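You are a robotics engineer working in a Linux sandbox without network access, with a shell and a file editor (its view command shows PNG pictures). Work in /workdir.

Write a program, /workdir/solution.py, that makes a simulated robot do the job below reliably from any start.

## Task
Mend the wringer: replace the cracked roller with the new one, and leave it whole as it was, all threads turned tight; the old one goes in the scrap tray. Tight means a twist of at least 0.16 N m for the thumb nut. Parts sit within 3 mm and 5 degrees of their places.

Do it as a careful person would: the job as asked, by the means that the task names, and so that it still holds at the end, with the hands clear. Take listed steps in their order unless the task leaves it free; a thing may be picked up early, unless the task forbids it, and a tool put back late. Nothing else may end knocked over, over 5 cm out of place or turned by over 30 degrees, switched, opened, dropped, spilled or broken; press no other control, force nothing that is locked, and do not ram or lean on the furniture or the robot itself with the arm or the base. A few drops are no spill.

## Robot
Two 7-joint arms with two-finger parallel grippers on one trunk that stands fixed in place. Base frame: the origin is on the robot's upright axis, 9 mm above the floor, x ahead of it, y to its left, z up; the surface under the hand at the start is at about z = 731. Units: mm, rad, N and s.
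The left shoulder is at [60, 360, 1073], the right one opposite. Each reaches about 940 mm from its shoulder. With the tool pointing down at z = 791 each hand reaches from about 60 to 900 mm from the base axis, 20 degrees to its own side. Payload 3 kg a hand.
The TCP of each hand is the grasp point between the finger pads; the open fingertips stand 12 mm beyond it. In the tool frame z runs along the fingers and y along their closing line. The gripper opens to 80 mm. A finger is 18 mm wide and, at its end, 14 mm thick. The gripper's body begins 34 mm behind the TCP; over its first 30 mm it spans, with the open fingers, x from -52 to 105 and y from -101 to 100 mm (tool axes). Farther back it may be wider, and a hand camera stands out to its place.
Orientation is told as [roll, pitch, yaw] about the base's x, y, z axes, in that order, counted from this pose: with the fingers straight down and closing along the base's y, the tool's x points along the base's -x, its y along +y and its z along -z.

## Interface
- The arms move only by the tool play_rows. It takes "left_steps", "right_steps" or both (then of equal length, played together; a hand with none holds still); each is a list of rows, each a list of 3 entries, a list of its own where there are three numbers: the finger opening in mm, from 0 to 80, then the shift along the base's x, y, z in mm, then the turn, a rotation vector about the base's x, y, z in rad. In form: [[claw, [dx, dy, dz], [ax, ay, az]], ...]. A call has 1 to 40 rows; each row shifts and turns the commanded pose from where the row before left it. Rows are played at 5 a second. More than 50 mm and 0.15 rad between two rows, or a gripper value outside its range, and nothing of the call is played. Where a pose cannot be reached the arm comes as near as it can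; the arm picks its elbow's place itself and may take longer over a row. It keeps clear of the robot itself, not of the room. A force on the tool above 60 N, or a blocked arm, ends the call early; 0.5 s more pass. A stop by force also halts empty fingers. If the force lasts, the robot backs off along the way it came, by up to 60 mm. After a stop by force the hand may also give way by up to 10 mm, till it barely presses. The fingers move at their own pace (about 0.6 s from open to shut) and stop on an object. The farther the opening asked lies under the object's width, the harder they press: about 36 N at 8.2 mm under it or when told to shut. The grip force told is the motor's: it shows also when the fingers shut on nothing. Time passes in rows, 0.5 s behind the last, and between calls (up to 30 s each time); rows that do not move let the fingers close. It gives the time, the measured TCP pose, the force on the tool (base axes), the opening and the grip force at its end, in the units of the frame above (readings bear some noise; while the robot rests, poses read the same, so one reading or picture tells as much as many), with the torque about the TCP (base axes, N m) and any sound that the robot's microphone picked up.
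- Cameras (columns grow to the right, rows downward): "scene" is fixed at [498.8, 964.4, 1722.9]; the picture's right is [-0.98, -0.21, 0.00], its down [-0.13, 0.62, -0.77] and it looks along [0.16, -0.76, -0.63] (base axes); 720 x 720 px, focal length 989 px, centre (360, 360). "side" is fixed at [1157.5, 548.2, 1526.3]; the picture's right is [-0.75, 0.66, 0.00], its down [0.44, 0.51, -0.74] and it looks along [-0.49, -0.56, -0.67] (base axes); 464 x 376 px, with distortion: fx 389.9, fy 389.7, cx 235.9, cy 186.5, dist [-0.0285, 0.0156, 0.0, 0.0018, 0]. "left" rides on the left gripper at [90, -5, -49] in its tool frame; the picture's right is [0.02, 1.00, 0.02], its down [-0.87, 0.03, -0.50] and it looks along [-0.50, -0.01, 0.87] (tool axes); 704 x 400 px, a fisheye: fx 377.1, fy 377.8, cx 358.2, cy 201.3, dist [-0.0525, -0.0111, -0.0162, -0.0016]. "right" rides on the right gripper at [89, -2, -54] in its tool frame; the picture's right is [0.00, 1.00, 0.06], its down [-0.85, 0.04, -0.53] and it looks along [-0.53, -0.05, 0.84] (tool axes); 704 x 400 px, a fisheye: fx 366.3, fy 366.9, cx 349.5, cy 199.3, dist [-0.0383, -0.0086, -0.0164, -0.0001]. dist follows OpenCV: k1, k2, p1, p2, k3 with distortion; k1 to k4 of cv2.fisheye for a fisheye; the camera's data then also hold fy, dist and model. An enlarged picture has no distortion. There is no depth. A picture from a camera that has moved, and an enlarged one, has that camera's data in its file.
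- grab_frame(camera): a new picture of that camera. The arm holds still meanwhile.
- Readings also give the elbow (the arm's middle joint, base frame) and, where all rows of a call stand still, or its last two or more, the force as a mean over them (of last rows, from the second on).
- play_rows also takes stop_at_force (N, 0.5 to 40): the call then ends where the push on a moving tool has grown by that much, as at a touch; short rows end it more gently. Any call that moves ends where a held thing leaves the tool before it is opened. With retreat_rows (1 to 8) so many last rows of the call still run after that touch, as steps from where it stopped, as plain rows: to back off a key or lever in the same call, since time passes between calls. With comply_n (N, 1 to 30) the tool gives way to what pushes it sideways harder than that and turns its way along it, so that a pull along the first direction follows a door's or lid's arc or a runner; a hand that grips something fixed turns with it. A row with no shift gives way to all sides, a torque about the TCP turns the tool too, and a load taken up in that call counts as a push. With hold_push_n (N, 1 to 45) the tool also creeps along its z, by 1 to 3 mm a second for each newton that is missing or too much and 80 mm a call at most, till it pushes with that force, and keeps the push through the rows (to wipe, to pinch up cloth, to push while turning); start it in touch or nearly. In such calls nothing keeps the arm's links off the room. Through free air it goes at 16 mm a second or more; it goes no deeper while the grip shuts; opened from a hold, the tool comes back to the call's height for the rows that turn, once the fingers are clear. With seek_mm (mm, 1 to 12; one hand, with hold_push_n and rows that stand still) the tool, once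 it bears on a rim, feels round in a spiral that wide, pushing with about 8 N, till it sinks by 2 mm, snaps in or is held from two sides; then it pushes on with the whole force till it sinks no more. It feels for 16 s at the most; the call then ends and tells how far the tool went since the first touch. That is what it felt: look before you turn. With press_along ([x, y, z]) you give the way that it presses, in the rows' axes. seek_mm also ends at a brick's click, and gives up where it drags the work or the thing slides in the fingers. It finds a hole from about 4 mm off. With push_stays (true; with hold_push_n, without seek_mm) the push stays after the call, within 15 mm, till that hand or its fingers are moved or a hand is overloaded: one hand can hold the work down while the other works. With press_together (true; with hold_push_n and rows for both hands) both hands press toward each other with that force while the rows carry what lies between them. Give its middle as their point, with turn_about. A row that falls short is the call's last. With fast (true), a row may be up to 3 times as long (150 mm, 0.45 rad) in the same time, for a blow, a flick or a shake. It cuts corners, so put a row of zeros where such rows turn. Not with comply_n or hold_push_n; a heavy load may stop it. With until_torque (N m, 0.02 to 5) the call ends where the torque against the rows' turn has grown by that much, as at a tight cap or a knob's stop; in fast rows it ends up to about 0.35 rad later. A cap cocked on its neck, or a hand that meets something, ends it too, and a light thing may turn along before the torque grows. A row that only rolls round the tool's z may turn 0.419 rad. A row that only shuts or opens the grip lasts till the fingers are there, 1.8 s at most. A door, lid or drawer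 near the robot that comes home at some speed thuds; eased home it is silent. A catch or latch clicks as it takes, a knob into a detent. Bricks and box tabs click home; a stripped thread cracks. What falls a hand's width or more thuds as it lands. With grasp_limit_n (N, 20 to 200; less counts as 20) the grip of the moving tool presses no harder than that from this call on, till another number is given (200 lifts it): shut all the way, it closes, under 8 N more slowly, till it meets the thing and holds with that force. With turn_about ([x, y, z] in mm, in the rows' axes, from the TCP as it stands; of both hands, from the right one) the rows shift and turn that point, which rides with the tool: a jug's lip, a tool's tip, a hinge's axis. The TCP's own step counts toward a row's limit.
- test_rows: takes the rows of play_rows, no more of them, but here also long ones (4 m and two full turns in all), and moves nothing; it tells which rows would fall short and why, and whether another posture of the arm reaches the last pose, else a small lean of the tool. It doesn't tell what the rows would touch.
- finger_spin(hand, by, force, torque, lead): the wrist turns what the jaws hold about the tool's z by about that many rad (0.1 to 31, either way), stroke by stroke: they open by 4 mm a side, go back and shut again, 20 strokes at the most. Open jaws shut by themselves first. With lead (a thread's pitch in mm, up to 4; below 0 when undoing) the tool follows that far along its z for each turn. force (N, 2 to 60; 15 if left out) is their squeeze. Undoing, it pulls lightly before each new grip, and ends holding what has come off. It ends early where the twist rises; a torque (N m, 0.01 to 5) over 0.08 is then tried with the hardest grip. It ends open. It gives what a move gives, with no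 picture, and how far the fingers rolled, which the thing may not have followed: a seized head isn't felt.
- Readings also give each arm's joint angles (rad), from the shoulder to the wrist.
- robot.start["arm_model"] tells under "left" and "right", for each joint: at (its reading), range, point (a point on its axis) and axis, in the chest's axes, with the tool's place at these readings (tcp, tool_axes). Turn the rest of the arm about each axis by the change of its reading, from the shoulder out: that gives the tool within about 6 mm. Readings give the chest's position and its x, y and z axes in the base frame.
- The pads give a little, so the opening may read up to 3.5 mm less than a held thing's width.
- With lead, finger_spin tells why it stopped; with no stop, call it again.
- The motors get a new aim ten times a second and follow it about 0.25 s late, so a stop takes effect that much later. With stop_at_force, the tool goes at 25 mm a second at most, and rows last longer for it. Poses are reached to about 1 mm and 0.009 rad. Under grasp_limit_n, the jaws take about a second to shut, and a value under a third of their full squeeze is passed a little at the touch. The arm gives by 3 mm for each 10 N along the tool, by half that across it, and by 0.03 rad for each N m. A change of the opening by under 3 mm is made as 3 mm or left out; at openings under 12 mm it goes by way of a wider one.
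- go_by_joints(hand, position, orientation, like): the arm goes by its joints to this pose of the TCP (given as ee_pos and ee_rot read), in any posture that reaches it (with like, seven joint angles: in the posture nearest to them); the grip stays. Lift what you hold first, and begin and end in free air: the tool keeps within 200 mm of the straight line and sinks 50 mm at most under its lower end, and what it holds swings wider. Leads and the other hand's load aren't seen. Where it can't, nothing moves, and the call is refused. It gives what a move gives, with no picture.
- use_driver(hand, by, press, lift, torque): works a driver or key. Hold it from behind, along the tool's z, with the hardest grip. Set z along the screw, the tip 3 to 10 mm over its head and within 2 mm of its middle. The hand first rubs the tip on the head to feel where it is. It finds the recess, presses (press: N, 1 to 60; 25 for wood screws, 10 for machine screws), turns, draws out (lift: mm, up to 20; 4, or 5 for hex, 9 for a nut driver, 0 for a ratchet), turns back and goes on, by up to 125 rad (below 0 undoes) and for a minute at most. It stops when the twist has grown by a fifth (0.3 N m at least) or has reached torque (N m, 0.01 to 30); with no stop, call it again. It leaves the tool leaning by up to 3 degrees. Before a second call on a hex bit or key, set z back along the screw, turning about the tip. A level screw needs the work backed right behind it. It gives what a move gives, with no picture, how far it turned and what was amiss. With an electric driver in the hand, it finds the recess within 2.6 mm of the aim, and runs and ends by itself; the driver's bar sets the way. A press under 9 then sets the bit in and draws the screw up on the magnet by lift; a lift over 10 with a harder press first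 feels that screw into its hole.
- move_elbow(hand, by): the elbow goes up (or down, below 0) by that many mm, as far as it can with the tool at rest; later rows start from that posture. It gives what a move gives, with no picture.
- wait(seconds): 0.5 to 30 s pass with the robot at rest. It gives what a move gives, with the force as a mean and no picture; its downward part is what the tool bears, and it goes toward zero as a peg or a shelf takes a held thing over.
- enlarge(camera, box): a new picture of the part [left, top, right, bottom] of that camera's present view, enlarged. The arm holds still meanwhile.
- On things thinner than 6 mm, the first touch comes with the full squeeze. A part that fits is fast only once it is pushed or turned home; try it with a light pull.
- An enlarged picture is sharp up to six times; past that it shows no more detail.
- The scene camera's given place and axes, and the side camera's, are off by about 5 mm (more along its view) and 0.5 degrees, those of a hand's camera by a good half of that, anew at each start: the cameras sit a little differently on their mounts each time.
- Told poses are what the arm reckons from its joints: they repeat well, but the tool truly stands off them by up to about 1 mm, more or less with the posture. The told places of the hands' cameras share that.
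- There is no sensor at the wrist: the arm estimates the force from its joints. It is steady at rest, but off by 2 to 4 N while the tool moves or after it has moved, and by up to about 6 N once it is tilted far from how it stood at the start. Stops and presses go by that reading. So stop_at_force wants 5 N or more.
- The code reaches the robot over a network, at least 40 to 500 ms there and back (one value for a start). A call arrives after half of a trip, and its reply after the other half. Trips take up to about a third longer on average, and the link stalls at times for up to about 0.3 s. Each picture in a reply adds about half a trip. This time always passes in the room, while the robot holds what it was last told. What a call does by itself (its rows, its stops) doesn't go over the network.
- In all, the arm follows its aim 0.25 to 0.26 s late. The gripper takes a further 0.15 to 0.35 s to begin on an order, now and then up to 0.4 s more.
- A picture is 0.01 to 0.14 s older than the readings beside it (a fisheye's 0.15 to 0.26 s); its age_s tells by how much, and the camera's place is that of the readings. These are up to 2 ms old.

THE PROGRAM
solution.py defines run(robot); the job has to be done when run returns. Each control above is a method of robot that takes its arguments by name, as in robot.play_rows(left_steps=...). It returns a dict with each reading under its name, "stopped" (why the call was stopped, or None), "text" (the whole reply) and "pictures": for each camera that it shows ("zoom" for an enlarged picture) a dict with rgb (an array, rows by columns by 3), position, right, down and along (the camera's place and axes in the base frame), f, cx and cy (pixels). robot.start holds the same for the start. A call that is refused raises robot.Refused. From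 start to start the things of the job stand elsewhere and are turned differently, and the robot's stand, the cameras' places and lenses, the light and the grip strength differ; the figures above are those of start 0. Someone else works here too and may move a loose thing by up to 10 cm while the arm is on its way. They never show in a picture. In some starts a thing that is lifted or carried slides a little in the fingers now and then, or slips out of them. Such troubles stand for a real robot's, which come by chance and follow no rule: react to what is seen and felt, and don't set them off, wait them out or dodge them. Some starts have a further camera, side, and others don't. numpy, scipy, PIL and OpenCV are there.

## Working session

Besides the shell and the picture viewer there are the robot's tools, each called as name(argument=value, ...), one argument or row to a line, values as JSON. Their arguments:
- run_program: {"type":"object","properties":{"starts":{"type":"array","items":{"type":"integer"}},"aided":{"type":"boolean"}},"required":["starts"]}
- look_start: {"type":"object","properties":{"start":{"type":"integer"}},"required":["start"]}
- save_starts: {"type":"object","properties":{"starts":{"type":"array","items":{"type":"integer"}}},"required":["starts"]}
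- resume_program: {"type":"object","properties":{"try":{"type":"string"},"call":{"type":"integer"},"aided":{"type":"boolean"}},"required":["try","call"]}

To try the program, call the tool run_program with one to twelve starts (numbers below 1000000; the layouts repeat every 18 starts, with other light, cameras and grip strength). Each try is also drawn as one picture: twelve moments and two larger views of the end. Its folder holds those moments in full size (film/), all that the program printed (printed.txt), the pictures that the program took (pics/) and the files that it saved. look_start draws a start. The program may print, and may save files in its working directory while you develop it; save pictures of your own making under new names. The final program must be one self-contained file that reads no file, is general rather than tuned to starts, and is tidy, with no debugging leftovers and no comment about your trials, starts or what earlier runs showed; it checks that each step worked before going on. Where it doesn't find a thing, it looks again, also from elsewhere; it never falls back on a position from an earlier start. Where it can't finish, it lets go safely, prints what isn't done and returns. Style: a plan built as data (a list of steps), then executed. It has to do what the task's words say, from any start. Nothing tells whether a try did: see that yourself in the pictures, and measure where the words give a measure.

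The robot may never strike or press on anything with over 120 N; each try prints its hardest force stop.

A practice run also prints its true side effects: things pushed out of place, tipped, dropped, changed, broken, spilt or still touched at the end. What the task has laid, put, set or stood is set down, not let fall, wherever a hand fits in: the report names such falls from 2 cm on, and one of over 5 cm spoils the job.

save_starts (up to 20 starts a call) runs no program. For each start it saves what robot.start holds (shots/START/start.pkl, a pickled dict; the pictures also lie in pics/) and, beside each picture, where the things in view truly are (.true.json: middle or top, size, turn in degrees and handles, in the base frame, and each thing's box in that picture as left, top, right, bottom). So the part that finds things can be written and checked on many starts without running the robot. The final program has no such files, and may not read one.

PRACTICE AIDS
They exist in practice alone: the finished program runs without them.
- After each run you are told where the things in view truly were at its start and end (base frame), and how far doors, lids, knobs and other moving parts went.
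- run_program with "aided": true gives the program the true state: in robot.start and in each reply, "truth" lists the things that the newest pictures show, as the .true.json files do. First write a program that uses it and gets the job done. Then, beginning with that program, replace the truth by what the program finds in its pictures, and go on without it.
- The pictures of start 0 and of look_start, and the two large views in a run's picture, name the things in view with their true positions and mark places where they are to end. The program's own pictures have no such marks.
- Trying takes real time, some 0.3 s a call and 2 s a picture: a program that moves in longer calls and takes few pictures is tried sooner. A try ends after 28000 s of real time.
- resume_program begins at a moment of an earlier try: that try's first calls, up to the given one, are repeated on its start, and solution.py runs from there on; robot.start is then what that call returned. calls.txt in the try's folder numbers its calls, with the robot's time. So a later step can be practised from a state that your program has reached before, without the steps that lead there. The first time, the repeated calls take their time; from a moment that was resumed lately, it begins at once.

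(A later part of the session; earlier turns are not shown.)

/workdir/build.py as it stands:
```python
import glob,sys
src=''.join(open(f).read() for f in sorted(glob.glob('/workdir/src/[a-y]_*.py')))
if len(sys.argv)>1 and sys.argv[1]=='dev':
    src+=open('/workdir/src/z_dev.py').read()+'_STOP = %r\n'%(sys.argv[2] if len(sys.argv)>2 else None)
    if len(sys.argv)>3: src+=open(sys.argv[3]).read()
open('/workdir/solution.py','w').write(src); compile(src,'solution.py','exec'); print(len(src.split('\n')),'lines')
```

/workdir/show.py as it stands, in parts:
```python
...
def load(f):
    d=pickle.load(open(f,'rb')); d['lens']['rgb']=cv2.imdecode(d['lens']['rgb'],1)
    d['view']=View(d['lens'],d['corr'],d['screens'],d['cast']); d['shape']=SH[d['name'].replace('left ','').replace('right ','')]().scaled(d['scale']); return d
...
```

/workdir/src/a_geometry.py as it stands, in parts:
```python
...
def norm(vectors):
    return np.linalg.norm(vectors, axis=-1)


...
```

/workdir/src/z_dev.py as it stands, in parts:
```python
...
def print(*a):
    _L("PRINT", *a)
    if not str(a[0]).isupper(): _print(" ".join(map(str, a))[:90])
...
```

```bash
cd /workdir && cat src/a_geometry.py src/b_vision.py
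```

```text
"""Mend the hand wringer: swap its cracked roller for the new one.

Every part is found by fitting its outline to pictures of the hand cameras, on the
bench before it is gripped and again in the fingers before it is fitted.
Lengths are in mm, angles in rad; poses are 4 x 4 matrices in the base frame.
"""
import itertools

import cv2
import numpy as np
from scipy.optimize import least_squares
from scipy.spatial.transform import Rotation

HANDS = ("left", "right")
X, Y, UP = np.eye(3)


class Trouble(Exception):
    """A step cannot be finished."""


class Missing(Trouble):
    """A part is nowhere on the bench."""


# ---------------------------------------------------------------- poses

def shift(x=0.0, y=0.0, z=0.0):
    pose = np.eye(4)
    pose[:3, 3] = x, y, z
    return pose


def turn(x=0.0, y=0.0, z=0.0):
    pose = np.eye(4)
    pose[:3, :3] = Rotation.from_rotvec([x, y, z]).as_matrix()
    return pose


def from_angles(values):
    """The pose for x, y, z, roll, pitch and yaw."""
    return shift(*values[:3]) @ turn(z=values[5]) @ turn(y=values[4]) @ turn(x=values[3])


def inv(pose):
    return np.linalg.inv(pose)


def apply(pose, points):
    return np.asarray(points, float) @ pose[:3, :3].T + pose[:3, 3]


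def place(pose):
    return pose[:3, 3].copy()


def heading(pose):
    return float(np.arctan2(pose[1, 0], pose[0, 0]))


def raised(pose, by):
    return shift(z=by) @ pose


def at_height(pose, z):
    return raised(pose, z - pose[2, 3])


def nudged(pose, step):
    """The pose shifted by step[:3] and turned about its own origin by step[3:], in base axes."""
    out = turn(*step[3:]) @ pose
    out[:3, 3] = pose[:3, 3] + step[:3]
    return out


def gap(start, end):
    """The step that nudges start into end."""
    spin = Rotation.from_matrix(end[:3, :3] @ start[:3, :3].T).as_rotvec()
    return np.r_[end[:3, 3] - start[:3, 3], spin]


def cheapest(options):
    """The option whose first entry, its cost, is least."""
    return min(options, key=lambda option: option[0])


def surest(options):
    """The option whose first entry, its sureness, is greatest."""
    return max(options, key=lambda option: option[0])


def wrap(angle):
    return (angle + np.pi) % (2 * np.pi) - np.pi


def norm(vectors):
    return np.linalg.norm(vectors, axis=-1)


def ring(radius, z, count=48):
    angles = np.arange(count) * 2 * np.pi / count
    return np.c_[radius * np.cos(angles), radius * np.sin(angles), np.full(count, float(z))]


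def drum(radius, low, high, bevel):
    """Corners of a cylinder about z with bevelled rims."""
    return np.vstack([ring(radius - bevel, low), ring(radius, low + bevel),
                      ring(radius, high - bevel), ring(radius - bevel, high)])


def box(xs, ys, zs):
    return np.array(list(itertools.product(xs, ys, zs)), float)


def cloud(low, high, pitch=12.0):
    """Points that fill the box between two corners."""
    return box(*[np.linspace(a, b, int(np.ceil((b - a) / pitch)) + 1) for a, b in zip(low, high)])


def tube(radius, low, high, pitch=12.0):
    """Points on the wall of a cylinder about z."""
    return np.vstack([ring(radius, z, 12) for z in np.linspace(low, high, int((high - low) / pitch) + 2)])


def slab(length, width, low, high, corner, bevel):
    """Corners of a box with rounded upright edges and bevelled rims."""
    points = apply(turn(z=np.pi / 48), drum(corner, low, high, bevel))
    points[:, :2] += np.sign(points[:, :2]) * [length / 2 - corner, width / 2 - corner]
    return points


# ---------------------------------------------------------------- pictures

COARSE = 2.5
CELL = 5.0
FLOOR_PLAN = np.moveaxis(np.mgrid[0:1250:CELL, -1100:1100:CELL, 0:1][..., 0], 0, 2)


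def cells(points):
    """The indices of the floor plan's cells under the points."""
    index = np.round((points - FLOOR_PLAN[0, 0]) / CELL)[..., :2]
    return tuple(np.clip(index, 0, np.array(FLOOR_PLAN.shape[:2]) - 1).astype(int).T)


def camera_pose(picture):
    axes = np.column_stack([picture["right"], picture["down"], picture["along"]])
    pose = shift(*picture["position"])
    pose[:3, :3] = Rotation.from_matrix(axes).as_matrix()
    return pose


def to_pixels(lens, points):
    """Pixels of points that are given in the camera's axes."""
    side = np.maximum(norm(points[..., :2]), 1e-9)
    if lens.get("model") == "fisheye":
        angle = np.arctan2(side, points[..., 2])
        bent = angle * np.polyval([*lens["dist"][::-1], 1.0], np.minimum(angle, 1.2) ** 2)
    else:
        bent = side / np.maximum(points[..., 2], 0.02 * side)
        if "dist" in lens:
            bent = bent * np.polyval([lens["dist"][1], lens["dist"][0], 1.0], np.minimum(bent, 1.0) ** 2)
    focal = [lens["f"], lens.get("fy", lens["f"])]
    return points[..., :2] * (bent / side)[..., None] * focal + [lens["cx"], lens["cy"]]


def sample(image, pixels):
    """Values of an image at a table of pixels."""
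    return cv2.remap(image, pixels.astype(np.float32), None, cv2.INTER_LINEAR, borderMode=cv2.BORDER_REPLICATE)


def ramp(values, zero, one):
    return np.clip((values - zero) / (one - zero), 0, 1).astype(np.float32)


def within(corners, pixels, margin=0.0):
    """Which pixels lie in the convex hull of the corners, grown by the margin."""
    hull = cv2.convexHull(corners.astype(np.float32))[:, 0].astype(float)
    sides = np.roll(hull, -1, 0) - hull
    outward = sides[:, ::-1] * [1, -1] / np.maximum(norm(sides), 1e-9)[:, None]
    return (pixels @ outward.T - (hull * outward).sum(1)).max(-1) < margin


class View:
    """A picture with its camera. Its tones are log brightness, redness and yellowness, against the bench's."""

    def __init__(self, picture, correction=np.eye(4), screens=(), cast=None):
        self.lens = picture
        self.told = camera_pose(picture)
        self.pose = self.told @ correction
        self.screens = list(screens)
        smooth = cv2.GaussianBlur(np.asarray(picture["rgb"], np.float32), (0, 0), 1.0)
        red, green, blue = np.moveaxis(np.log(smooth + 10), 2, 0)
        tones = np.dstack([(red + green) / 2, 2 * (red - green), 1.5 * (green - blue)])
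        usual = np.median(tones[::4, ::4], axis=(0, 1))
        self.cast = usual[1:] if cast is None else cast
        self.tones = tones - np.float32([usual[0], *self.cast])
        self.size = np.array(tones.shape[1::-1])

    def pixels(self, points):
        return to_pixels(self.lens, apply(inv(self.pose), points))

    def shows(self, pixels, margin=4):
        """Which pixels are in the picture and not behind a screen such as a finger."""
        seen = ((pixels > margin) & (pixels < self.size - 1 - margin)).all(-1)
        for screen in self.screens:
            seen &= ~within(self.pixels(screen), pixels)
        return seen

    def from_above(self, measure, z):
        """A measure of the tones at each cell of the floor plan, on the level z; NaN where it is not seen."""
        pixels = self.pixels(FLOOR_PLAN + z * UP)
        return np.where(self.shows(pixels), sample(measure(self.tones), pixels), np.nan)


def footprint_match(plan, length, width, yaw):
    """At each cell: how well an oblong there is filled, and its surroundings are not."""
    cells = np.arange(-(length // CELL // 2) - 6, length // CELL // 2 + 7) * CELL
    local = apply(turn(z=-yaw), np.stack(np.meshgrid(cells, cells, [0], indexing="ij"), -1)[:, :, 0])
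    outside = (np.abs(local[..., :2]) - [length / 2, width / 2]).max(-1)
    core, rim = outside < 0, (outside > 4) & (outside < 20)
    return cv2.filter2D(plan, -1, core / core.sum() - 0.7 * rim / rim.sum(), borderType=cv2.BORDER_CONSTANT)


def likely_places(views, layers, count=1, allowed=True):
    """Scores and level poses of the best places for a stack of oblongs (tint, level, length, width)."""
    plans = []
    for tint, z, *_ in layers:
        maps = np.array([view.from_above(tint, z) for view in views])
        plans.append((np.nansum(maps, 0) / np.maximum(np.isfinite(maps).sum(0), 1)).astype(np.float32))
    yaws = np.arange(0, np.pi, 20 / layers[0][2])
    scores = np.array([np.mean([footprint_match(plan, *layer[2:], yaw) for plan, layer in zip(plans, layers)], 0)
                       for yaw in yaws])
    best, places = scores.max(0) * allowed, []
    for _ in range(count):
        cell = np.unravel_index(best.argmax(), best.shape)
        places.append((best[cell], shift(*FLOOR_PLAN[cell]) @ turn(z=yaws[scores[:, cell[0], cell[1]].argmax()])))
        best[norm(FLOOR_PLAN - FLOOR_PLAN[cell]) < 20 + layers[0][2] / 4] = -1
    return places


class Shape:
    """Convex solids, the flat marks on them (loop and the way it faces) and a test of their colour."""

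    def __init__(self, solids, marks, tint, tolerance=0.3):
        self.solids, self.marks, self.tint, self.tolerance = solids, marks, tint, tolerance
        self.corners = np.vstack(solids)
        self.low, self.high = self.corners.min(0), self.corners.max(0)
        self.middle = (self.low + self.high) / 2

    def scaled(self, by):
        marks = [(mark * by, way) for mark, way in self.marks]
        return Shape([solid * by for solid in self.solids], marks, self.tint, self.tolerance)

    def likeness(self, view):
        return 0.2 + 0.8 * self.tint(view.tones)

    def bulk(self, pose, margin=0.0):
        return apply(pose, cloud(self.low - margin, self.high + margin))

    def outline(self, view, pose, count):
        """Points on the visible edges, and beside each a point 1 mm farther out, in the shape's axes."""
        eye = inv(pose) @ view.pose
        hulls = [view.pixels(apply(pose, solid)) for solid in self.solids]
        marks = [m for m, way in self.marks if (place(eye) - m[0]) @ way > 0.15 * norm(place(eye) - m[0])]
        points, outward, weights = [np.zeros((0, 3))], [np.zeros((0, 2))], [np.zeros(0)]
        for number, corners in enumerate([*self.solids, *marks]):
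            flat = view.pixels(apply(pose, corners)).astype(np.float32)
            loop = corners[cv2.convexHull(flat, returnPoints=False)[:, 0]]
            loop = np.vstack([loop, loop[:1]])
            along = np.r_[0, np.cumsum(norm(np.diff(loop, axis=0)))]
            stations = np.linspace(0, along[-1], int(np.clip(2 * along[-1], 60, 900)))
            dense = np.column_stack([np.interp(stations, along, loop[:, k]) for k in range(3)])
            pixels = view.pixels(apply(pose, dense))
            sides = np.diff(pixels, axis=0)
            keep = view.shows(pixels[:-1]) & (norm(sides) > 1e-6)
            if number < len(hulls):
                for other in hulls[:number] + hulls[number + 1:]:
                    keep &= ~within(other, pixels[:-1], 1.0)
            points.append(dense[:-1][keep])
            outward.append(sides[keep][:, ::-1] * [1, -1] / norm(sides[keep])[:, None])
            weights.append(norm(sides[keep]))
        points, outward, weights = np.vstack(points), np.vstack(outward), np.cumsum(np.concatenate(weights))
        if len(points) < 12:
            return None
        chosen = np.searchsorted(weights, (np.arange(count) + 0.5) / count * weights[-1])
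        return points[chosen], points[chosen] + outward[chosen] @ eye[:3, :2].T


def freedoms(shifts=(), turns=(), lever=(0, 0, 0)):
    """The steps that a fit may take: shifts along some directions, and turns about others at the end of a lever."""
    return np.array([[*d, 0, 0, 0] for d in shifts] + [[*np.cross(d, lever), *d] for d in turns], float)


def contrast(view, likeness, edge, pose, steps, slack):
    """For each step from the pose: how well the outline parts the shape's colour from another."""
    spins = Rotation.from_rotvec(steps[:, 3:]).as_matrix() @ pose[:3, :3]
    origins = (place(pose) + steps[:, :3])[:, None]
    reach = slack * (edge[1] - edge[0])
    inner = view.pixels((edge[0] - reach) @ spins.transpose(0, 2, 1) + origins)
    outer = view.pixels((edge[0] + reach) @ spins.transpose(0, 2, 1) + origins)
    differs = ramp(norm(sample(view.tones, inner) - sample(view.tones, outer)), 0.04, 0.3)
    alike = sample(likeness, inner) * (1 - 0.5 * sample(likeness, outer))
    return (alike * differs * ((inner > 0) & (inner < view.size)).all(-1)).mean(1)


def lattice(counts):
    return np.array(list(itertools.product(*[range(-n, n + 1) for n in counts])), float)


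def sensitivity(view, edge, pose, ways):
    """How far each outline point seems to move outward, in mm, for a unit step along each way."""
    pixels = view.pixels(apply(pose, edge[0]))
    normals = view.pixels(apply(pose, edge[1])) - pixels
    normals /= norm(normals)[:, None] ** 2
    return np.column_stack([((view.pixels(apply(nudged(pose, 1e-3 * way), edge[0])) - pixels) * normals).sum(1)
                            for way in ways]) * 1e3


def rough_poses(view, shape, pose, ways, count):
    """The best few poses, well apart, on a grid of steps of up to one along each way."""
    edge = shape.outline(view, pose, 80)
    if edge is None:
        return []
    moves = sensitivity(view, edge, pose, ways) / COARSE
    counts = np.clip(np.ceil(1.6 * np.sqrt((moves ** 2).mean(0)) - 0.4), 0, 16).astype(int)
    while np.prod(2 * counts + 1) > 20000:
        counts[counts.argmax()] -= 1
    grid = lattice(counts) / np.maximum(counts, 1)
    merit = contrast(view, shape.likeness(view), edge, pose, grid @ ways, COARSE) - 0.01 * norm(grid)
    poses = []
    while len(poses) < count and merit.max() > 0:
        best = grid[merit.argmax()]
        poses.append(nudged(pose, best @ ways))
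        merit[(((grid - best) @ moves.T) ** 2).mean(1) < 1] = 0
    return poses


def narrow_down(view, shape, pose, ways, slacks):
    """Go on to the best pose of ever finer grids."""
    likeness = shape.likeness(view)
    edge = shape.outline(view, pose, 120)
    for slack in slacks if edge else ():
        moves = sensitivity(view, edge, pose, ways) / slack
        values, axes = np.linalg.eigh(moves.T @ moves / len(moves) / 0.5 ** 2 + 25 * np.eye(len(ways)))
        grid = lattice([4 if len(ways) < 4 else 2] * len(ways)) @ (axes / np.sqrt(values)).T
        merit = contrast(view, likeness, edge, pose, grid @ ways, slack) - 0.01 * norm(grid)
        pose = nudged(pose, grid[merit.argmax()] @ ways)
    return pose


def match_edges(view, shape, pose, slack):
    """Outline points, how many mm outside each the nearest sharp edge lies, and where there is one."""
    edge = shape.outline(view, pose, 160)
    if edge is None:
        return None
    pixels = view.pixels(apply(pose, edge[0]))
    normals = view.pixels(apply(pose, edge[1])) - pixels
    per_mm = norm(normals)[:, None]
    normals /= per_mm
    reach = np.maximum(slack * per_mm, 2.5)
    offsets = np.arange(-np.ceil(reach.max()) - 14, np.ceil(reach.max()) + 15)
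    across = pixels[:, None] + offsets[:, None] * normals[:, None]
    profile = np.mean([sample(view.tones, across + aside * normals[:, None, ::-1] * [1, -1])
                       for aside in (-4, -2, 0, 2, 4)], 0)
    slope = norm(profile[:, 2:] - profile[:, :-2])
    before, middle, after = slope[:, :-2], slope[:, 1:-1], slope[:, 2:]
    offsets = offsets[2:-2]
    grain = np.quantile(slope, 0.3, axis=1)[:, None]
    peaks = (middle >= before) & (middle > after) & (middle > 0.02 + 2.5 * grain) & (np.abs(offsets) <= reach)
    merit = peaks * np.sqrt(np.minimum(middle, 0.5)) * (1 - 0.5 * np.abs(offsets) / reach)
    best = np.arange(len(pixels)), merit.argmax(1)
    bend = np.maximum(2 * middle[best] - before[best] - after[best], 1e-6)
    found = offsets[best[1]] + np.clip((after[best] - before[best]) / (2 * bend), -0.5, 0.5)
    return edge, found / per_mm[:, 0], peaks[best]


def refine(view, shape, pose, ways, slacks):
    """Draw the outline onto the edges.

    Gives the pose, the share of the edges that bear out its least sure way, and a coarse step along that way.
    """
    stiffness = np.diag(np.where(norm(ways[:, 3:]) > 0, 20, 0.2))
    for slack in slacks:
        matches = match_edges(view, shape, pose, slack)
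        if matches is None:
            return pose, 0.0, np.zeros(6)
        edge, misses, found = matches
        slopes = sensitivity(view, edge, pose, ways)
        step = np.zeros(len(ways))
        for _ in range(5):
            weighted = slopes.T * found / (1 + ((misses - slopes @ step) / (0.3 * slack)) ** 2)
            step = np.linalg.solve(weighted @ slopes + stiffness ** 2, weighted @ misses)
        pose = nudged(pose, step @ ways)
    agree = np.r_[found & (np.abs(misses - slopes @ step) < 0.8 * slack), np.ones(len(ways), bool)]
    moves, sizes = np.linalg.qr(np.vstack([slopes, 5 * stiffness]))
    shares, axes = np.linalg.eigh(moves[agree].T @ moves[agree])
    return pose, shares[0], np.linalg.solve(sizes, axes[:, 0]) @ ways * COARSE / np.abs(moves @ axes[:, 0]).max()


def fit(view, shape, pose, ways, spans):
    """The pose of the shape within the spans of the given one, and how sure that is, from 0 to 1."""
    fine = max(shape.tolerance, 1.6 * norm(place(pose) - place(view.pose)) / view.lens["f"])
    spanned = ways * np.array(spans, float)[:, None]

    def finish(start):
        near, share, doubt = refine(view, shape, start, ways, fine * np.array([2.5, 2.0, 1.6]))
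        edge = shape.outline(view, near, 120)
        if edge is None:
            return 0.0, pose, doubt
        parted, = contrast(view, shape.likeness(view), edge, near, np.zeros((1, 6)), 2 * fine)
        strayed = np.abs(gap(pose, near) @ np.linalg.pinv(spanned)).max()
        return float(share * np.sqrt(parted) / (1 + (0.6 * strayed) ** 4)), near, doubt

    starts = [narrow_down(view, shape, rough, spanned, np.geomspace(COARSE, fine, 5)[1:])
              for rough in rough_poses(view, shape, pose, spanned, 4)]
    best = surest(map(finish, [refine(view, shape, pose, ways, [COARSE, 0.6 * COARSE])[0], *starts]))
    if best[0] < 0.5:
        best = surest([best] + [finish(nudged(best[1], by * best[2])) for by in (-2.4, -1.6, -0.8, 0.8, 1.6, 2.4)])
    return best[1], best[0]
```

```bash
cd /workdir && ls runs | tail -12; grep -n "c49[0-9] " runs/018_start10/dev.txt | cut -c1-420; grep -n "cannot reach" runs/018_start10/dev.txt | head; cat dg.py; cat show.py; cat res.py
```

```text
018_start6
018_start7
912_start0
912_start1
912_start11
912_start13
912_start14
912_start16
912_start3
912_start4
912_start7
912_start8
555: c490 t919.8 l 7 _play2 [724.0, 415.3, 749.0] [0.0, 0.005, -1.231] F [-0.3, 0.4, -1.9] Tz -0.18 w 46.0 0.0
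556: c491 t921.7 l 2 _play2 [724.0, 415.1, 748.9] [0.0, 0.005, -1.231] F [-0.3, 0.4, -1.8] Tz -0.19 w 29.6 35.8
558: c493 t923.6 l 5 _play2 [724.3, 415.6, 768.7] [-0.002, 0.005, -1.231] F [-0.2, -0.3, -3.7] Tz -0.21 w 29.6 35.7
559: c494 t927.2 l 15 _play2 [769.9, 93.9, 965.1] [0.0, 0.007, -1.426] F [0.7, 0.7, -2.0] Tz -0.17 w 29.6 36.1 left hand out of reach, approached as far as the arm can: row 14 (row 14: joint 1 at its end (1 is at the shoulder); short by 40.0 mm and 0.017 rad)
560: c496 t929.0 l 1 _play2 [769.9, 93.8, 965.1] [0.0, 0.005, -1.428] F [0.4, 0.8, -1.9] Tz -0.15 w 29.6 36.1 left hand out of reach, approached as far as the arm can: row 1 (row 1: joint 1 at its end (1 is at the shoulder); short by 43.0 mm and 0.017 rad)
561: c498 t930.8 l 1 _play2 [770.6, 93.3, 964.5] [0.0, 0.005, -1.428] F [0.2, 0.9, -1.7] Tz -0.16 w 29.6 35.8 left hand out of reach, approached as far as the arm can: row 1 (row 1: joint 1 at its end (1 is at the shoulder); short by 42.0 mm and 0.017 rad)
562:PRINT install bar: the left hand cannot reach [776.  52. 957.]
586:PRINT install bar: the left hand cannot reach [776.  53. 958.]
628:PRINT install bar: the left hand cannot reach [776.  52. 954.]
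653:PRINT install bar: the left hand cannot reach [776.  52. 953.]
import sys,re,glob
run=int(sys.argv[1]); pat=sys.argv[2]; sts=sys.argv[3].split(',') if len(sys.argv)>3 and sys.argv[3]!='*' else None; w=int(sys.argv[4]) if len(sys.argv)>4 else 150
for f in sorted(glob.glob('/workdir/runs/%03d_start*/dev.txt'%run),key=lambda f:int(f.split('start')[1].split('/')[0])):
    st=f.split('start')[1].split('/')[0]
    if sts and st not in sts: continue
    for l in open(f):
        if re.search(pat,l): print(st,re.sub(r'\s+',' ',l.replace(',','').replace('PRINT ','')).replace('[ ','[').replace(' ]',']').replace('-0. ','0 ').replace('0. ','0 ')[:w])
from dev import *
import sys,os
SH={'nut':nut_shape,'block':block_shape,'bar':bar_shape,'tray':tray_shape,'old roller':lambda:roller_shape(is_light_wood),'new roller':lambda:roller_shape(is_white)}
def load(f):
    d=pickle.load(open(f,'rb')); d['lens']['rgb']=cv2.imdecode(d['lens']['rgb'],1)
    d['view']=View(d['lens'],d['corr'],d['screens'],d['cast']); d['shape']=SH[d['name'].replace('left ','').replace('right ','')]().scaled(d['scale']); return d
def path(a):
    r,st,n=a.split(':'); return ['/workdir/runs/%03d_start%s/fit%03d.pkl'%(int(r),st,int(k)) for k in n.split(',')]
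if __name__=='__main__':
    fs=[f for a in sys.argv[3:] for f in path(a)]; D=[load(f) for f in fs]
    if os.environ.get('RE'):
        for d in D: d['p'],d['q']=fit(d['view'],d['shape'],d['pose'],d['ways'],d['spans'])
    mont([draw(d['view'],[(d['shape'],d['p'])],crop=bool(os.environ.get('CROP'))) for d in D],int(sys.argv[1]),int(sys.argv[2]),'v/a.jpg',['%s:%s %s %.2f'%(f.split('/')[3][9:],f[-7:-4],d['who'],d['q']) for f,d in zip(fs,D)])
"""res.py statefile 'first step' [stop-title [body.py]] -> builds solution.py for resume_program"""
import sys,pickle,base64,zlib,os,subprocess
raw=open(sys.argv[1],'rb').read(); print('call',pickle.loads(raw)['call'])
body=open(sys.argv[4]).read() if len(sys.argv)>4 else 'def _body(job): pass\n'
open('/tmp/extra.py','w').write('_BLOB = %r\n%sdef _run(robot):\n    job = _restore(robot, _BLOB); _body(job); _go_on(job, %r)\n'%(base64.b64encode(zlib.compress(raw)).decode(),body,sys.argv[2]))
subprocess.run(['python','/workdir/build.py','dev',sys.argv[3] if len(sys.argv)>3 else 'none','/tmp/extra.py'])
```

```bash
cd /workdir; python - <<'E'
import pickle,glob,numpy as np
s=pickle.load(open(sorted(glob.glob('shots/*/start.pkl'))[0],'rb'))
m=s['arm_model']
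for h in m:
    print(h, m[h] if not isinstance(m[h],dict) else '')
    if isinstance(m[h],dict):
        for k,v in m[h].items(): print(' ',k,v)
E
grep -n "at its end" runs/01[5-8]_start*/dev.txt | cut -c1-60,120-330 | head -30
```

```text
left 
  at [0.27995, -0.08517, 0.10769, 2.07275, 0.01012, 1.15384, 0.3838]
  range [[-2.86234, 2.86234], [-1.72788, 1.72788], [-2.86234, 2.86234], [0.10472, 3.03687], [-2.86234, 2.86234], [-0.57596, 3.12414], [-3.64774, 2.07694]]
  point [[60.0, 360.0, 0.0], [60.0, 360.0, 0.0], [34.1, 367.4, 314.9], [110.2, 336.3, 321.8], [466.5, 191.9, 241.7], [466.5, 191.9, 241.7], [548.1, 159.0, 134.6]]
  axis [[0.0, 0.0, -1.0], [0.2763, 0.9611, 0.0], [0.0818, -0.0235, -0.9964], [0.3775, 0.926, 0.0091], [-0.848, 0.3417, 0.4052], [0.3737, 0.9275, -0.0001], [0.0003, 0.0, 1.0]]
  slides [False, False, False, False, False, False, False]
  tcp [548.1, 159.0, 34.6]
  tool_axes [[-1.0, -0.0007, 0.0003], [-0.0007, 1.0, 0.0], [-0.0003, 0.0, -1.0]]
right 
  at [0.04049, -0.25674, 0.06597, 2.22721, 0.01902, 1.17094, 0.09739]
  range [[-2.86234, 2.86234], [-1.72788, 1.72788], [-2.86234, 2.86234], [0.10472, 3.03687], [-2.86234, 2.86234], [-0.57596, 3.12414], [-3.64774, 2.07694]]
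  point [[60.0, -360.0, 0.0], [60.0, -360.0, 0.0], [-20.2, -363.2, 305.6], [59.2, -354.6, 326.5], [443.0, -315.6, 252.9], [443.0, -315.6, 252.9], [530.5, -307.0, 145.9]]
  axis [[0.0, 0.0, 1.0], [-0.0405, 0.9992, 0.0], [-0.2537, -0.0103, 0.9672], [-0.1041, 0.9944, -0.0167], [0.9167, 0.0894, -0.3896], [-0.0968, 0.9953, 0.0008], [-0.0004, 0.0007, -1.0]]
  slides [False, False, False, False, False, False, False]
  tcp [530.5, -307.0, 45.9]
  tool_axes [[-1.0, 0.0005, 0.0004], [0.0005, 1.0, 0.0007], [-0.0004, 0.0007, -1.0]]
runs/018_start0/dev.txt:865: c802 t1530.8 r 11 _play2 [756.7Tz -0.17 w 79.9 0.2 right hand out of reach, approached as far as the arm can: row 9 (row 9: joint 1 at its end (1 is at the shoulder); short by 43.0 mm and 0.052 rad)
runs/018_start0/dev.txt:866: c804 t1532.8 r 2 _play2 [756.4,z -0.14 w 79.9 0.0 right hand out of reach, approached as far as the arm can: row 1 (row 1: joint 1 at its end (1 is at the shoulder); short by 42.0 mm and 0.052 rad)
runs/018_start0/dev.txt:867: c806 t1534.8 r 2 _play2 [755.4,z -0.14 w 79.9 0.0 right hand out of reach, approached as far as the arm can: row 1 (row 1: joint 1 at its end (1 is at the shoulder); short by 42.0 mm and 0.052 rad)
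runs/018_start0/dev.txt:913: c847 t1614.8 r 11 _play2 [756.2Tz -0.08 w 79.9 0.1 right hand out of reach, approached as far as the arm can: row 9 (row 9: joint 1 at its end (1 is at the shoulder); short by 41.0 mm and 0.052 rad)
runs/018_start0/dev.txt:914: c849 t1616.7 r 2 _play2 [755.6,z -0.09 w 79.9 0.0 right hand out of reach, approached as far as the arm can: row 1 (row 1: joint 1 at its end (1 is at the shoulder); short by 42.0 mm and 0.052 rad)
runs/018_start0/dev.txt:915: c851 t1618.7 r 2 _play2 [755.4,z -0.09 w 79.9 0.1 right hand out of reach, approached as far as the arm can: row 1 (row 1: joint 1 at its end (1 is at the shoulder); short by 41.0 mm and 0.052 rad)
runs/018_start0/dev.txt:919: c854 t1621.8 r 8 _play2 [755.6,z -0.08 w 79.9 0.1 right hand out of reach, approached as far as the arm can: row 2 (row 2: joint 1 at its end (1 is at the shoulder); short by 3.0 mm and 0.0 rad)
runs/018_start0/dev.txt:962: c894 t1696.5 r 11 _play2 [756.1 Tz 0.01 w 79.9 0.0 right hand out of reach, approached as far as the arm can: row 9 (row 9: joint 1 at its end (1 is at the shoulder); short by 43.0 mm and 0.052 rad)
runs/018_start0/dev.txt:963: c896 t1698.5 r 2 _play2 [756.4, Tz -0.06 w 79.9 0.1 right hand out of reach, approached as far as the arm can: row 1 (row 1: joint 1 at its end (1 is at the shoulder); short by 42.0 mm and 0.052 rad)
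runs/018_start0/dev.txt:964: c898 t1700.4 r 2 _play2 [756.0,Tz -0.05 w 79.9 0.0 right hand out of reach, approached as far as the arm can: row 1 (row 1: joint 1 at its end (1 is at the shoulder); short by 42.0 mm and 0.052 rad)
runs/018_start0/dev.txt:969: c901 t1703.7 r 8 _play2 [756.5, Tz -0.04 w 79.9 0.0 right hand out of reach, approached as far as the arm can: row 2 (row 2: joint 1 at its end (1 is at the shoulder); short by 3.0 mm and 0.0 rad)
runs/018_start10/dev.txt:559: c494 t927.2 l 15 _play2 [769.90.17 w 29.6 36.1 left hand out of reach, approached as far as the arm can: row 14 (row 14: joint 1 at its end (1 is at the shoulder); short by 40.0 mm and 0.017 rad)
runs/018_start10/dev.txt:560: c496 t929.0 l 1 _play2 [769.9,.15 w 29.6 36.1 left hand out of reach, approached as far as the arm can: row 1 (row 1: joint 1 at its end (1 is at the shoulder); short by 43.0 mm and 0.017 rad)
runs/018_start10/dev.txt:561: c498 t930.8 l 1 _play2 [770.6,.16 w 29.6 35.8 left hand out of reach, approached as far as the arm can: row 1 (row 1: joint 1 at its end (1 is at the shoulder); short by 42.0 mm and 0.017 rad)
runs/018_start10/dev.txt:563: c500 t933.0 l 9 _play2 [770.6,0.15 w 29.6 35.9 left hand out of reach, approached as far as the arm can: row 3 (row 3: joint 1 at its end (1 is at the shoulder); short by 5.0 mm and 0.0 rad)
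runs/018_start10/dev.txt:583: c523 t969.1 l 15 _play2 [769.6-0.23 w 29.6 35.8 left hand out of reach, approached as far as the arm can: row 14 (row 14: joint 1 at its end (1 is at the shoulder); short by 40.0 mm and 0.017 rad)
runs/018_start10/dev.txt:584: c525 t970.9 l 1 _play2 [769.5,0.23 w 29.6 36.3 left hand out of reach, approached as far as the arm can: row 1 (row 1: joint 1 at its end (1 is at the shoulder); short by 40.0 mm and 0.035 rad)
runs/018_start10/dev.txt:585: c527 t972.6 l 1 _play2 [770.2,0.11 w 29.6 36.1 left hand out of reach, approached as far as the arm can: row 1 (row 1: joint 1 at its end (1 is at the shoulder); short by 40.0 mm and 0.017 rad)
runs/018_start10/dev.txt:587: c529 t974.8 l 9 _play2 [770.3,.16 w 29.6 35.7 left hand out of reach, approached as far as the arm can: row 3 (row 3: joint 1 at its end (1 is at the shoulder); short by 5.0 mm and 0.0 rad)
runs/018_start10/dev.txt:625: c570 t1036.8 l 14 _play2 [773. -0.11 w 29.8 35.7 left hand out of reach, approached as far as the arm can: row 13 (row 13: joint 1 at its end (1 is at the shoulder); short by 40.0 mm and 0.035 rad)
runs/018_start10/dev.txt:626: c572 t1038.7 l 1 _play2 [772.5 -0.04 w 29.8 35.9 left hand out of reach, approached as far as the arm can: row 1 (row 1: joint 1 at its end (1 is at the shoulder); short by 44.0 mm and 0.052 rad)
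runs/018_start10/dev.txt:627: c574 t1040.5 l 1 _play2 [773.3 -0.04 w 29.8 36.4 left hand out of reach, approached as far as the arm can: row 1 (row 1: joint 1 at its end (1 is at the shoulder); short by 43.0 mm and 0.052 rad)
runs/018_start10/dev.txt:629: c576 t1042.7 l 9 _play2 [773.00.17 w 29.8 36.2 left hand out of reach, approached as far as the arm can: row 3 (row 3: joint 1 at its end (1 is at the shoulder); short by 5.0 mm and 0.0 rad)
runs/018_start10/dev.txt:650: c601 t1078.8 l 14 _play2 [773.z -0.14 w 30.2 35.6 left hand out of reach, approached as far as the arm can: row 13 (row 13: joint 1 at its end (1 is at the shoulder); short by 42.0 mm and 0.035 rad)
runs/018_start10/dev.txt:651: c603 t1080.7 l 1 _play2 [773.9 -0.23 w 30.2 36.5 left hand out of reach, approached as far as the arm can: row 1 (row 1: joint 1 at its end (1 is at the shoulder); short by 43.0 mm and 0.035 rad)
runs/018_start10/dev.txt:652: c605 t1082.4 l 1 _play2 [773.9 -0.23 w 30.2 36.0 left hand out of reach, approached as far as the arm can: row 1 (row 1: joint 1 at its end (1 is at the shoulder); short by 42.0 mm and 0.035 rad)
runs/018_start10/dev.txt:655: c607 t1084.6 l 9 _play2 [774.2 -0.27 w 30.2 36.0 left hand out of reach, approached as far as the arm can: row 3 (row 3: joint 1 at its end (1 is at the shoulder); short by 5.0 mm and 0.0 rad)
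```

```bash
cd /workdir && sed -n 480,500p runs/018_start10/calls.txt | cut -c1-250; ls runs/018_start10 | grep -v "^fit\|^state"
```

```text
480 905.6 s play_rows
481 906.7 s wait
482 907.4 s play_rows
483 908.5 s wait
484 908.5 s grab_frame
485 908.9 s enlarge
486 913.7 s play_rows
487 914.8 s wait
488 914.8 s enlarge
489 917.1 s play_rows
490 919.8 s play_rows
491 921.7 s play_rows
492 921.7 s enlarge
493 923.6 s play_rows
494 927.2 s play_rows
495 928.2 s wait
496 929.0 s play_rows
497 930.0 s wait
498 930.8 s play_rows
499 931.8 s wait
500 933.0 s play_rows
calls.txt
dev.txt
film
film.png
pics
printed.txt
solution.py
vacant.png
```

```bash
cd /workdir; sed -n 530,556p runs/018_start10/dev.txt | cut -c1-110; cat > solution.py <<'E'
import numpy as np
def show(tag, r):
    print(tag, r["time"], r["left_ee_pos"], r["left_ee_rot"], r["left_joint angles"], r["left_elbow"], r["left_grip_width"], r["stopped"])
def run(robot):
    r = robot.wait(seconds=0.5); show("now", r); print(r["right_joint angles"])
    def line(p, yaw):
        r = robot.wait(seconds=0.5)
        d = np.array(p) - r["left_ee_pos"]; dy = yaw - r["left_ee_rot"][2]; n = int(max(np.linalg.norm(d) / 45, abs(dy) / .145)) + 1
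        r = robot.play_rows(left_steps=[[0, (d / n).tolist(), [0, 0, dy / n]]] * n); show("line", r); return r
    r = line([560, 159, 1108], -1.4)
    try:
        r = robot.go_by_joints(hand="left", position=r["left_ee_pos"], orientation=r["left_ee_rot"], like=[0.28, -0.085, 0.1, 2.07, 0, 1.15, r["left_joint angles"][6]]); show("gbj", r); print(r["text"][:300])
    except robot.Refused as e: print("refused", e)
    r = line([776, 52, 1000], -1.43)
    for p, y in (([400, 470, 1083], 0), ([776, 52, 1000], -1.43), ([400, 470, 1083], 0), ([600, 600, 1000], 0), ([380, 250, 1083], -.3), ([724, 415, 1000], -1.2)):
        line(p, y)
E
```

```text
 c466 t878.2 r 2 _play2 [790.2, -60.3, 896.3] [0.0, 0.007, -1.452] F [-0.2, -0.1, 0.2] Tz 0.14 w 40.4 0.0
 c467 t879.1 r 2 _play2 [790.2, -60.0, 941.7] [0.001, 0.005, -1.452] F [-0.4, 0.6, -0.4] Tz 0.0 w 40.4 0.1
STEP install bar call 467 t 879.1
CHOOSE_GRASP bar left [0.   0.   7.57 0.   0.   3.14] True
 c468 t882.9 r 16 _play2 [399.7, -469.4, 1082.8] [0.004, -0.002, 0.0] F [-0.6, 0.5, -1.1] Tz 0.13 w 40.4 0.1
 c469 t887.3 l 17 _play2 [693.0, 515.0, 797.6] [-0.003, -0.003, -1.258] F [1.4, -1.3, -0.8] Tz -0.06 w 70.4 0.
FIT 152 fit_lying bar q=0.84 d=[ 1.87 -0.44  0.  ] [0.   0.   0.35] at [724.76 416.36 741.05]  0.3s
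 c472 t890.4 l 3 _play2 [724.9, 417.1, 775.5] [-0.003, -0.003, -1.258] F [0.8, -0.2, 0.1] Tz -0.1 w 46.4 0.0
 c473 t892.4 l 7 _play2 [724.8, 416.5, 748.1] [-0.003, -0.002, -1.258] F [1.2, -0.2, 0.8] Tz 0.04 w 46.4 0.1
 c474 t893.9 l 2 _play2 [724.8, 416.5, 747.8] [-0.004, -0.004, -1.251] F [1.1, -0.8, 0.9] Tz -0.08 w 29.8 36.4
FIT 153 check_grip bar q=0.90 d=[0.   0.46 0.02] [-0.   -0.   -0.07] at [724.37 416.23 741.07]  0.4s
 c476 t896.8 l 7 feel [725.1, 417.1, 767.2] [-0.004, -0.004, -1.251] F [0.8, 0.1, -0.3] Tz -0.2 w 35.8 0.0
DROP bar [368.23   7.98  33.23]
 c477 t898.4 l 3 _play2 [725.1, 417.1, 767.2] [-0.004, -0.004, -1.251] F [0.8, 0.0, -0.4] Tz -0.2 w 0.0 28.1
PRINT install bar: it slipped out of the fingers
 c478 t899.7 l 2 _play2 [725.1, 417.1, 767.2] [-0.004, -0.004, -1.251] F [1.0, 0.1, -0.4] Tz -0.2 w 14.0 0.1
 c479 t902.1 l 9 _play2 [724.9, 416.5, 807.6] [-0.004, -0.004, -1.251] F [-0.6, -0.5, -1.9] Tz -0.31 w 14.0 0.
 c480 t905.6 l 15 _play2 [589.2, 375.9, 976.9] [-0.002, -0.005, 0.086] F [1.0, -1.9, -1.1] Tz -0.12 w 80.0 0.0
 c482 t907.4 l 1 _play2 [588.5, 375.4, 978.9] [-0.002, 0.002, 0.084] F [0.7, -1.2, -1.9] Tz -0.23 w 80.0 0.1
FIT 154 fit_lying bar q=0.90 d=[2.44 0.63 0.  ] [ 0.    0.   -1.33] at [723.54 417.05 741.05]  0.4s
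FOUND bar True [368.  10.   7.] up 1.0 truth
CHOOSE_GRASP bar left [0.   0.   7.57 0.   0.   3.14] True
 c486 t913.7 l 18 _play2 [688.3, 516.1, 798.5] [0.0, 0.003, -1.231] F [1.8, 0.1, 0.2] Tz -0.1 w 70.0 0.0
FIT 155 fit_lying bar q=0.88 d=[-1.83 -0.27  0.  ] [0.   0.   0.21] at [724.41 415.42 741.05]  0.4s
 c489 t917.1 l 3 _play2 [723.5, 416.6, 776.7] [0.0, 0.005, -1.231] F [1.5, -0.2, -2.8] Tz -0.17 w 46.0 0.1
 c490 t919.8 l 7 _play2 [724.0, 415.3, 749.0] [0.0, 0.005, -1.231] F [-0.3, 0.4, -1.9] Tz -0.18 w 46.0 0.0
 c491 t921.7 l 2 _play2 [724.0, 415.1, 748.9] [0.0, 0.005, -1.231] F [-0.3, 0.4, -1.8] Tz -0.19 w 29.6 35.8
```

resume_program(
  try="018_start10",
  call=500,
)

```text
start 10: the program ran to its end; ended at 968 s after 18 calls; force stops 0; side effects: wringer bar is still touched; picture: runs/019_start10/film.png
truly, at the start (base frame, mm): new roller middle [623.0, 312.0, 752.0], turned -87.0 degrees; bearing block middle [763.0, 165.0, 871.0], turned -83.0 degrees; bearing block middle [790.0, -60.0, 871.0], turned -83.0 degrees; pressure bar middle [776.0, 52.0, 901.0], turned -83.0 degrees; thumb nut middle [760.0, 195.0, 915.0], turned -83.0 degrees; thumb nut middle [793.0, -90.0, 915.0], turned -83.0 degrees; cracked roller middle [776.0, 52.0, 843.0], turned -83.0 degrees; scrap tray top [656.0, -242.0, 738.0], turned -88.0 degrees; scrap tray middle [656.0, -242.0, 748.0], turned -88.0 degrees; roller cradle middle [581.0, 285.0, 740.0], turned -87.0 degrees
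truly, at the end (base frame, mm): 
truly, parts that move: wringer crank turns from 0 (shut) to 360 (open) degrees: -0 at the start, -0 to -0 on the way, -0 at the end
now 934.0 [770.6, 94.9, 973.6] [0.0, 0.005, -1.419] [2.861, -1.398, -1.546, 1.058, -1.435, 1.681, -0.634] [381.8, 366.9, 1128.9] 29.6 None
[0.201, -0.682, -0.459, 2.613, -0.304, 1.175, -0.042]
line 936.8 [560.0, 158.9, 1107.9] [0.002, 0.0, -1.405] [2.26, -1.307, -1.176, 1.932, -1.176, 1.829, -0.25] [307.9, 541.0, 1186.0] 29.6 None
gbj 939.8 [559.9, 159.1, 1107.9] [0.007, -0.002, -1.403] [1.072, -0.073, -0.674, 2.04, -0.052, 1.152, -0.983] [125.1, 347.9, 1393.0] 29.6 None
time: 939.8
left_ee_pos: [559.9, 159.1, 1107.9]
left_ee_rot: [0.007, -0.002, -1.403]
left_contact_force: [2.8, 0.4, -0.8]
left_torque: [0.13, 0.24, -0.09]
left_grip_width: 29.6
left_finger_force: 36.1
left_joint angles: [1.072, -0.073, -0.674, 2.04, -0.052, 1.152, -0.983]
left_elbow: [125.1, 347.9, 
line 943.4 [776.5, 52.0, 1000.8] [0.0, 0.0, -1.431] [0.641, 0.953, -0.487, 0.857, 0.396, 1.403, -1.157] [324.1, 211.8, 1197.1] 29.6 None
line 947.8 [398.9, 469.1, 1082.1] [0.005, 0.0, -0.004] [0.456, -0.787, -0.665, 2.601, -0.483, 1.246, 0.112] [-78.0, 484.2, 1342.1] 29.6 None
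line 952.1 [775.2, 51.7, 999.0] [0.0, 0.0, -1.429] [0.648, 0.942, -0.489, 0.883, 0.398, 1.391, -1.159] [322.0, 210.9, 1200.0] 29.6 None
line 956.4 [398.5, 468.0, 1081.2] [0.002, 0.0, -0.003] [0.489, -0.808, -0.693, 2.602, -0.508, 1.26, 0.134] [-77.9, 493.1, 1336.9] 29.6 None
line 960.2 [598.5, 600.2, 999.4] [0.001, -0.003, 0.003] [0.625, 0.424, -1.134, 1.99, 0.457, 1.009, -0.723] [235.1, 325.9, 1347.1] 29.6 None
line 964.9 [382.4, 249.4, 1082.0] [0.0, -0.002, -0.302] [0.88, -0.757, -0.487, 2.651, -0.351, 1.206, 0.34] [-15.1, 511.1, 1353.0] 29.6 None
line 968.2 [722.8, 415.3, 999.9] [0.0, -0.002, -1.197] [0.621, 0.586, -0.859, 1.656, 0.483, 1.126, -1.567] [274.8, 283.2, 1306.0] 29.6 None
```

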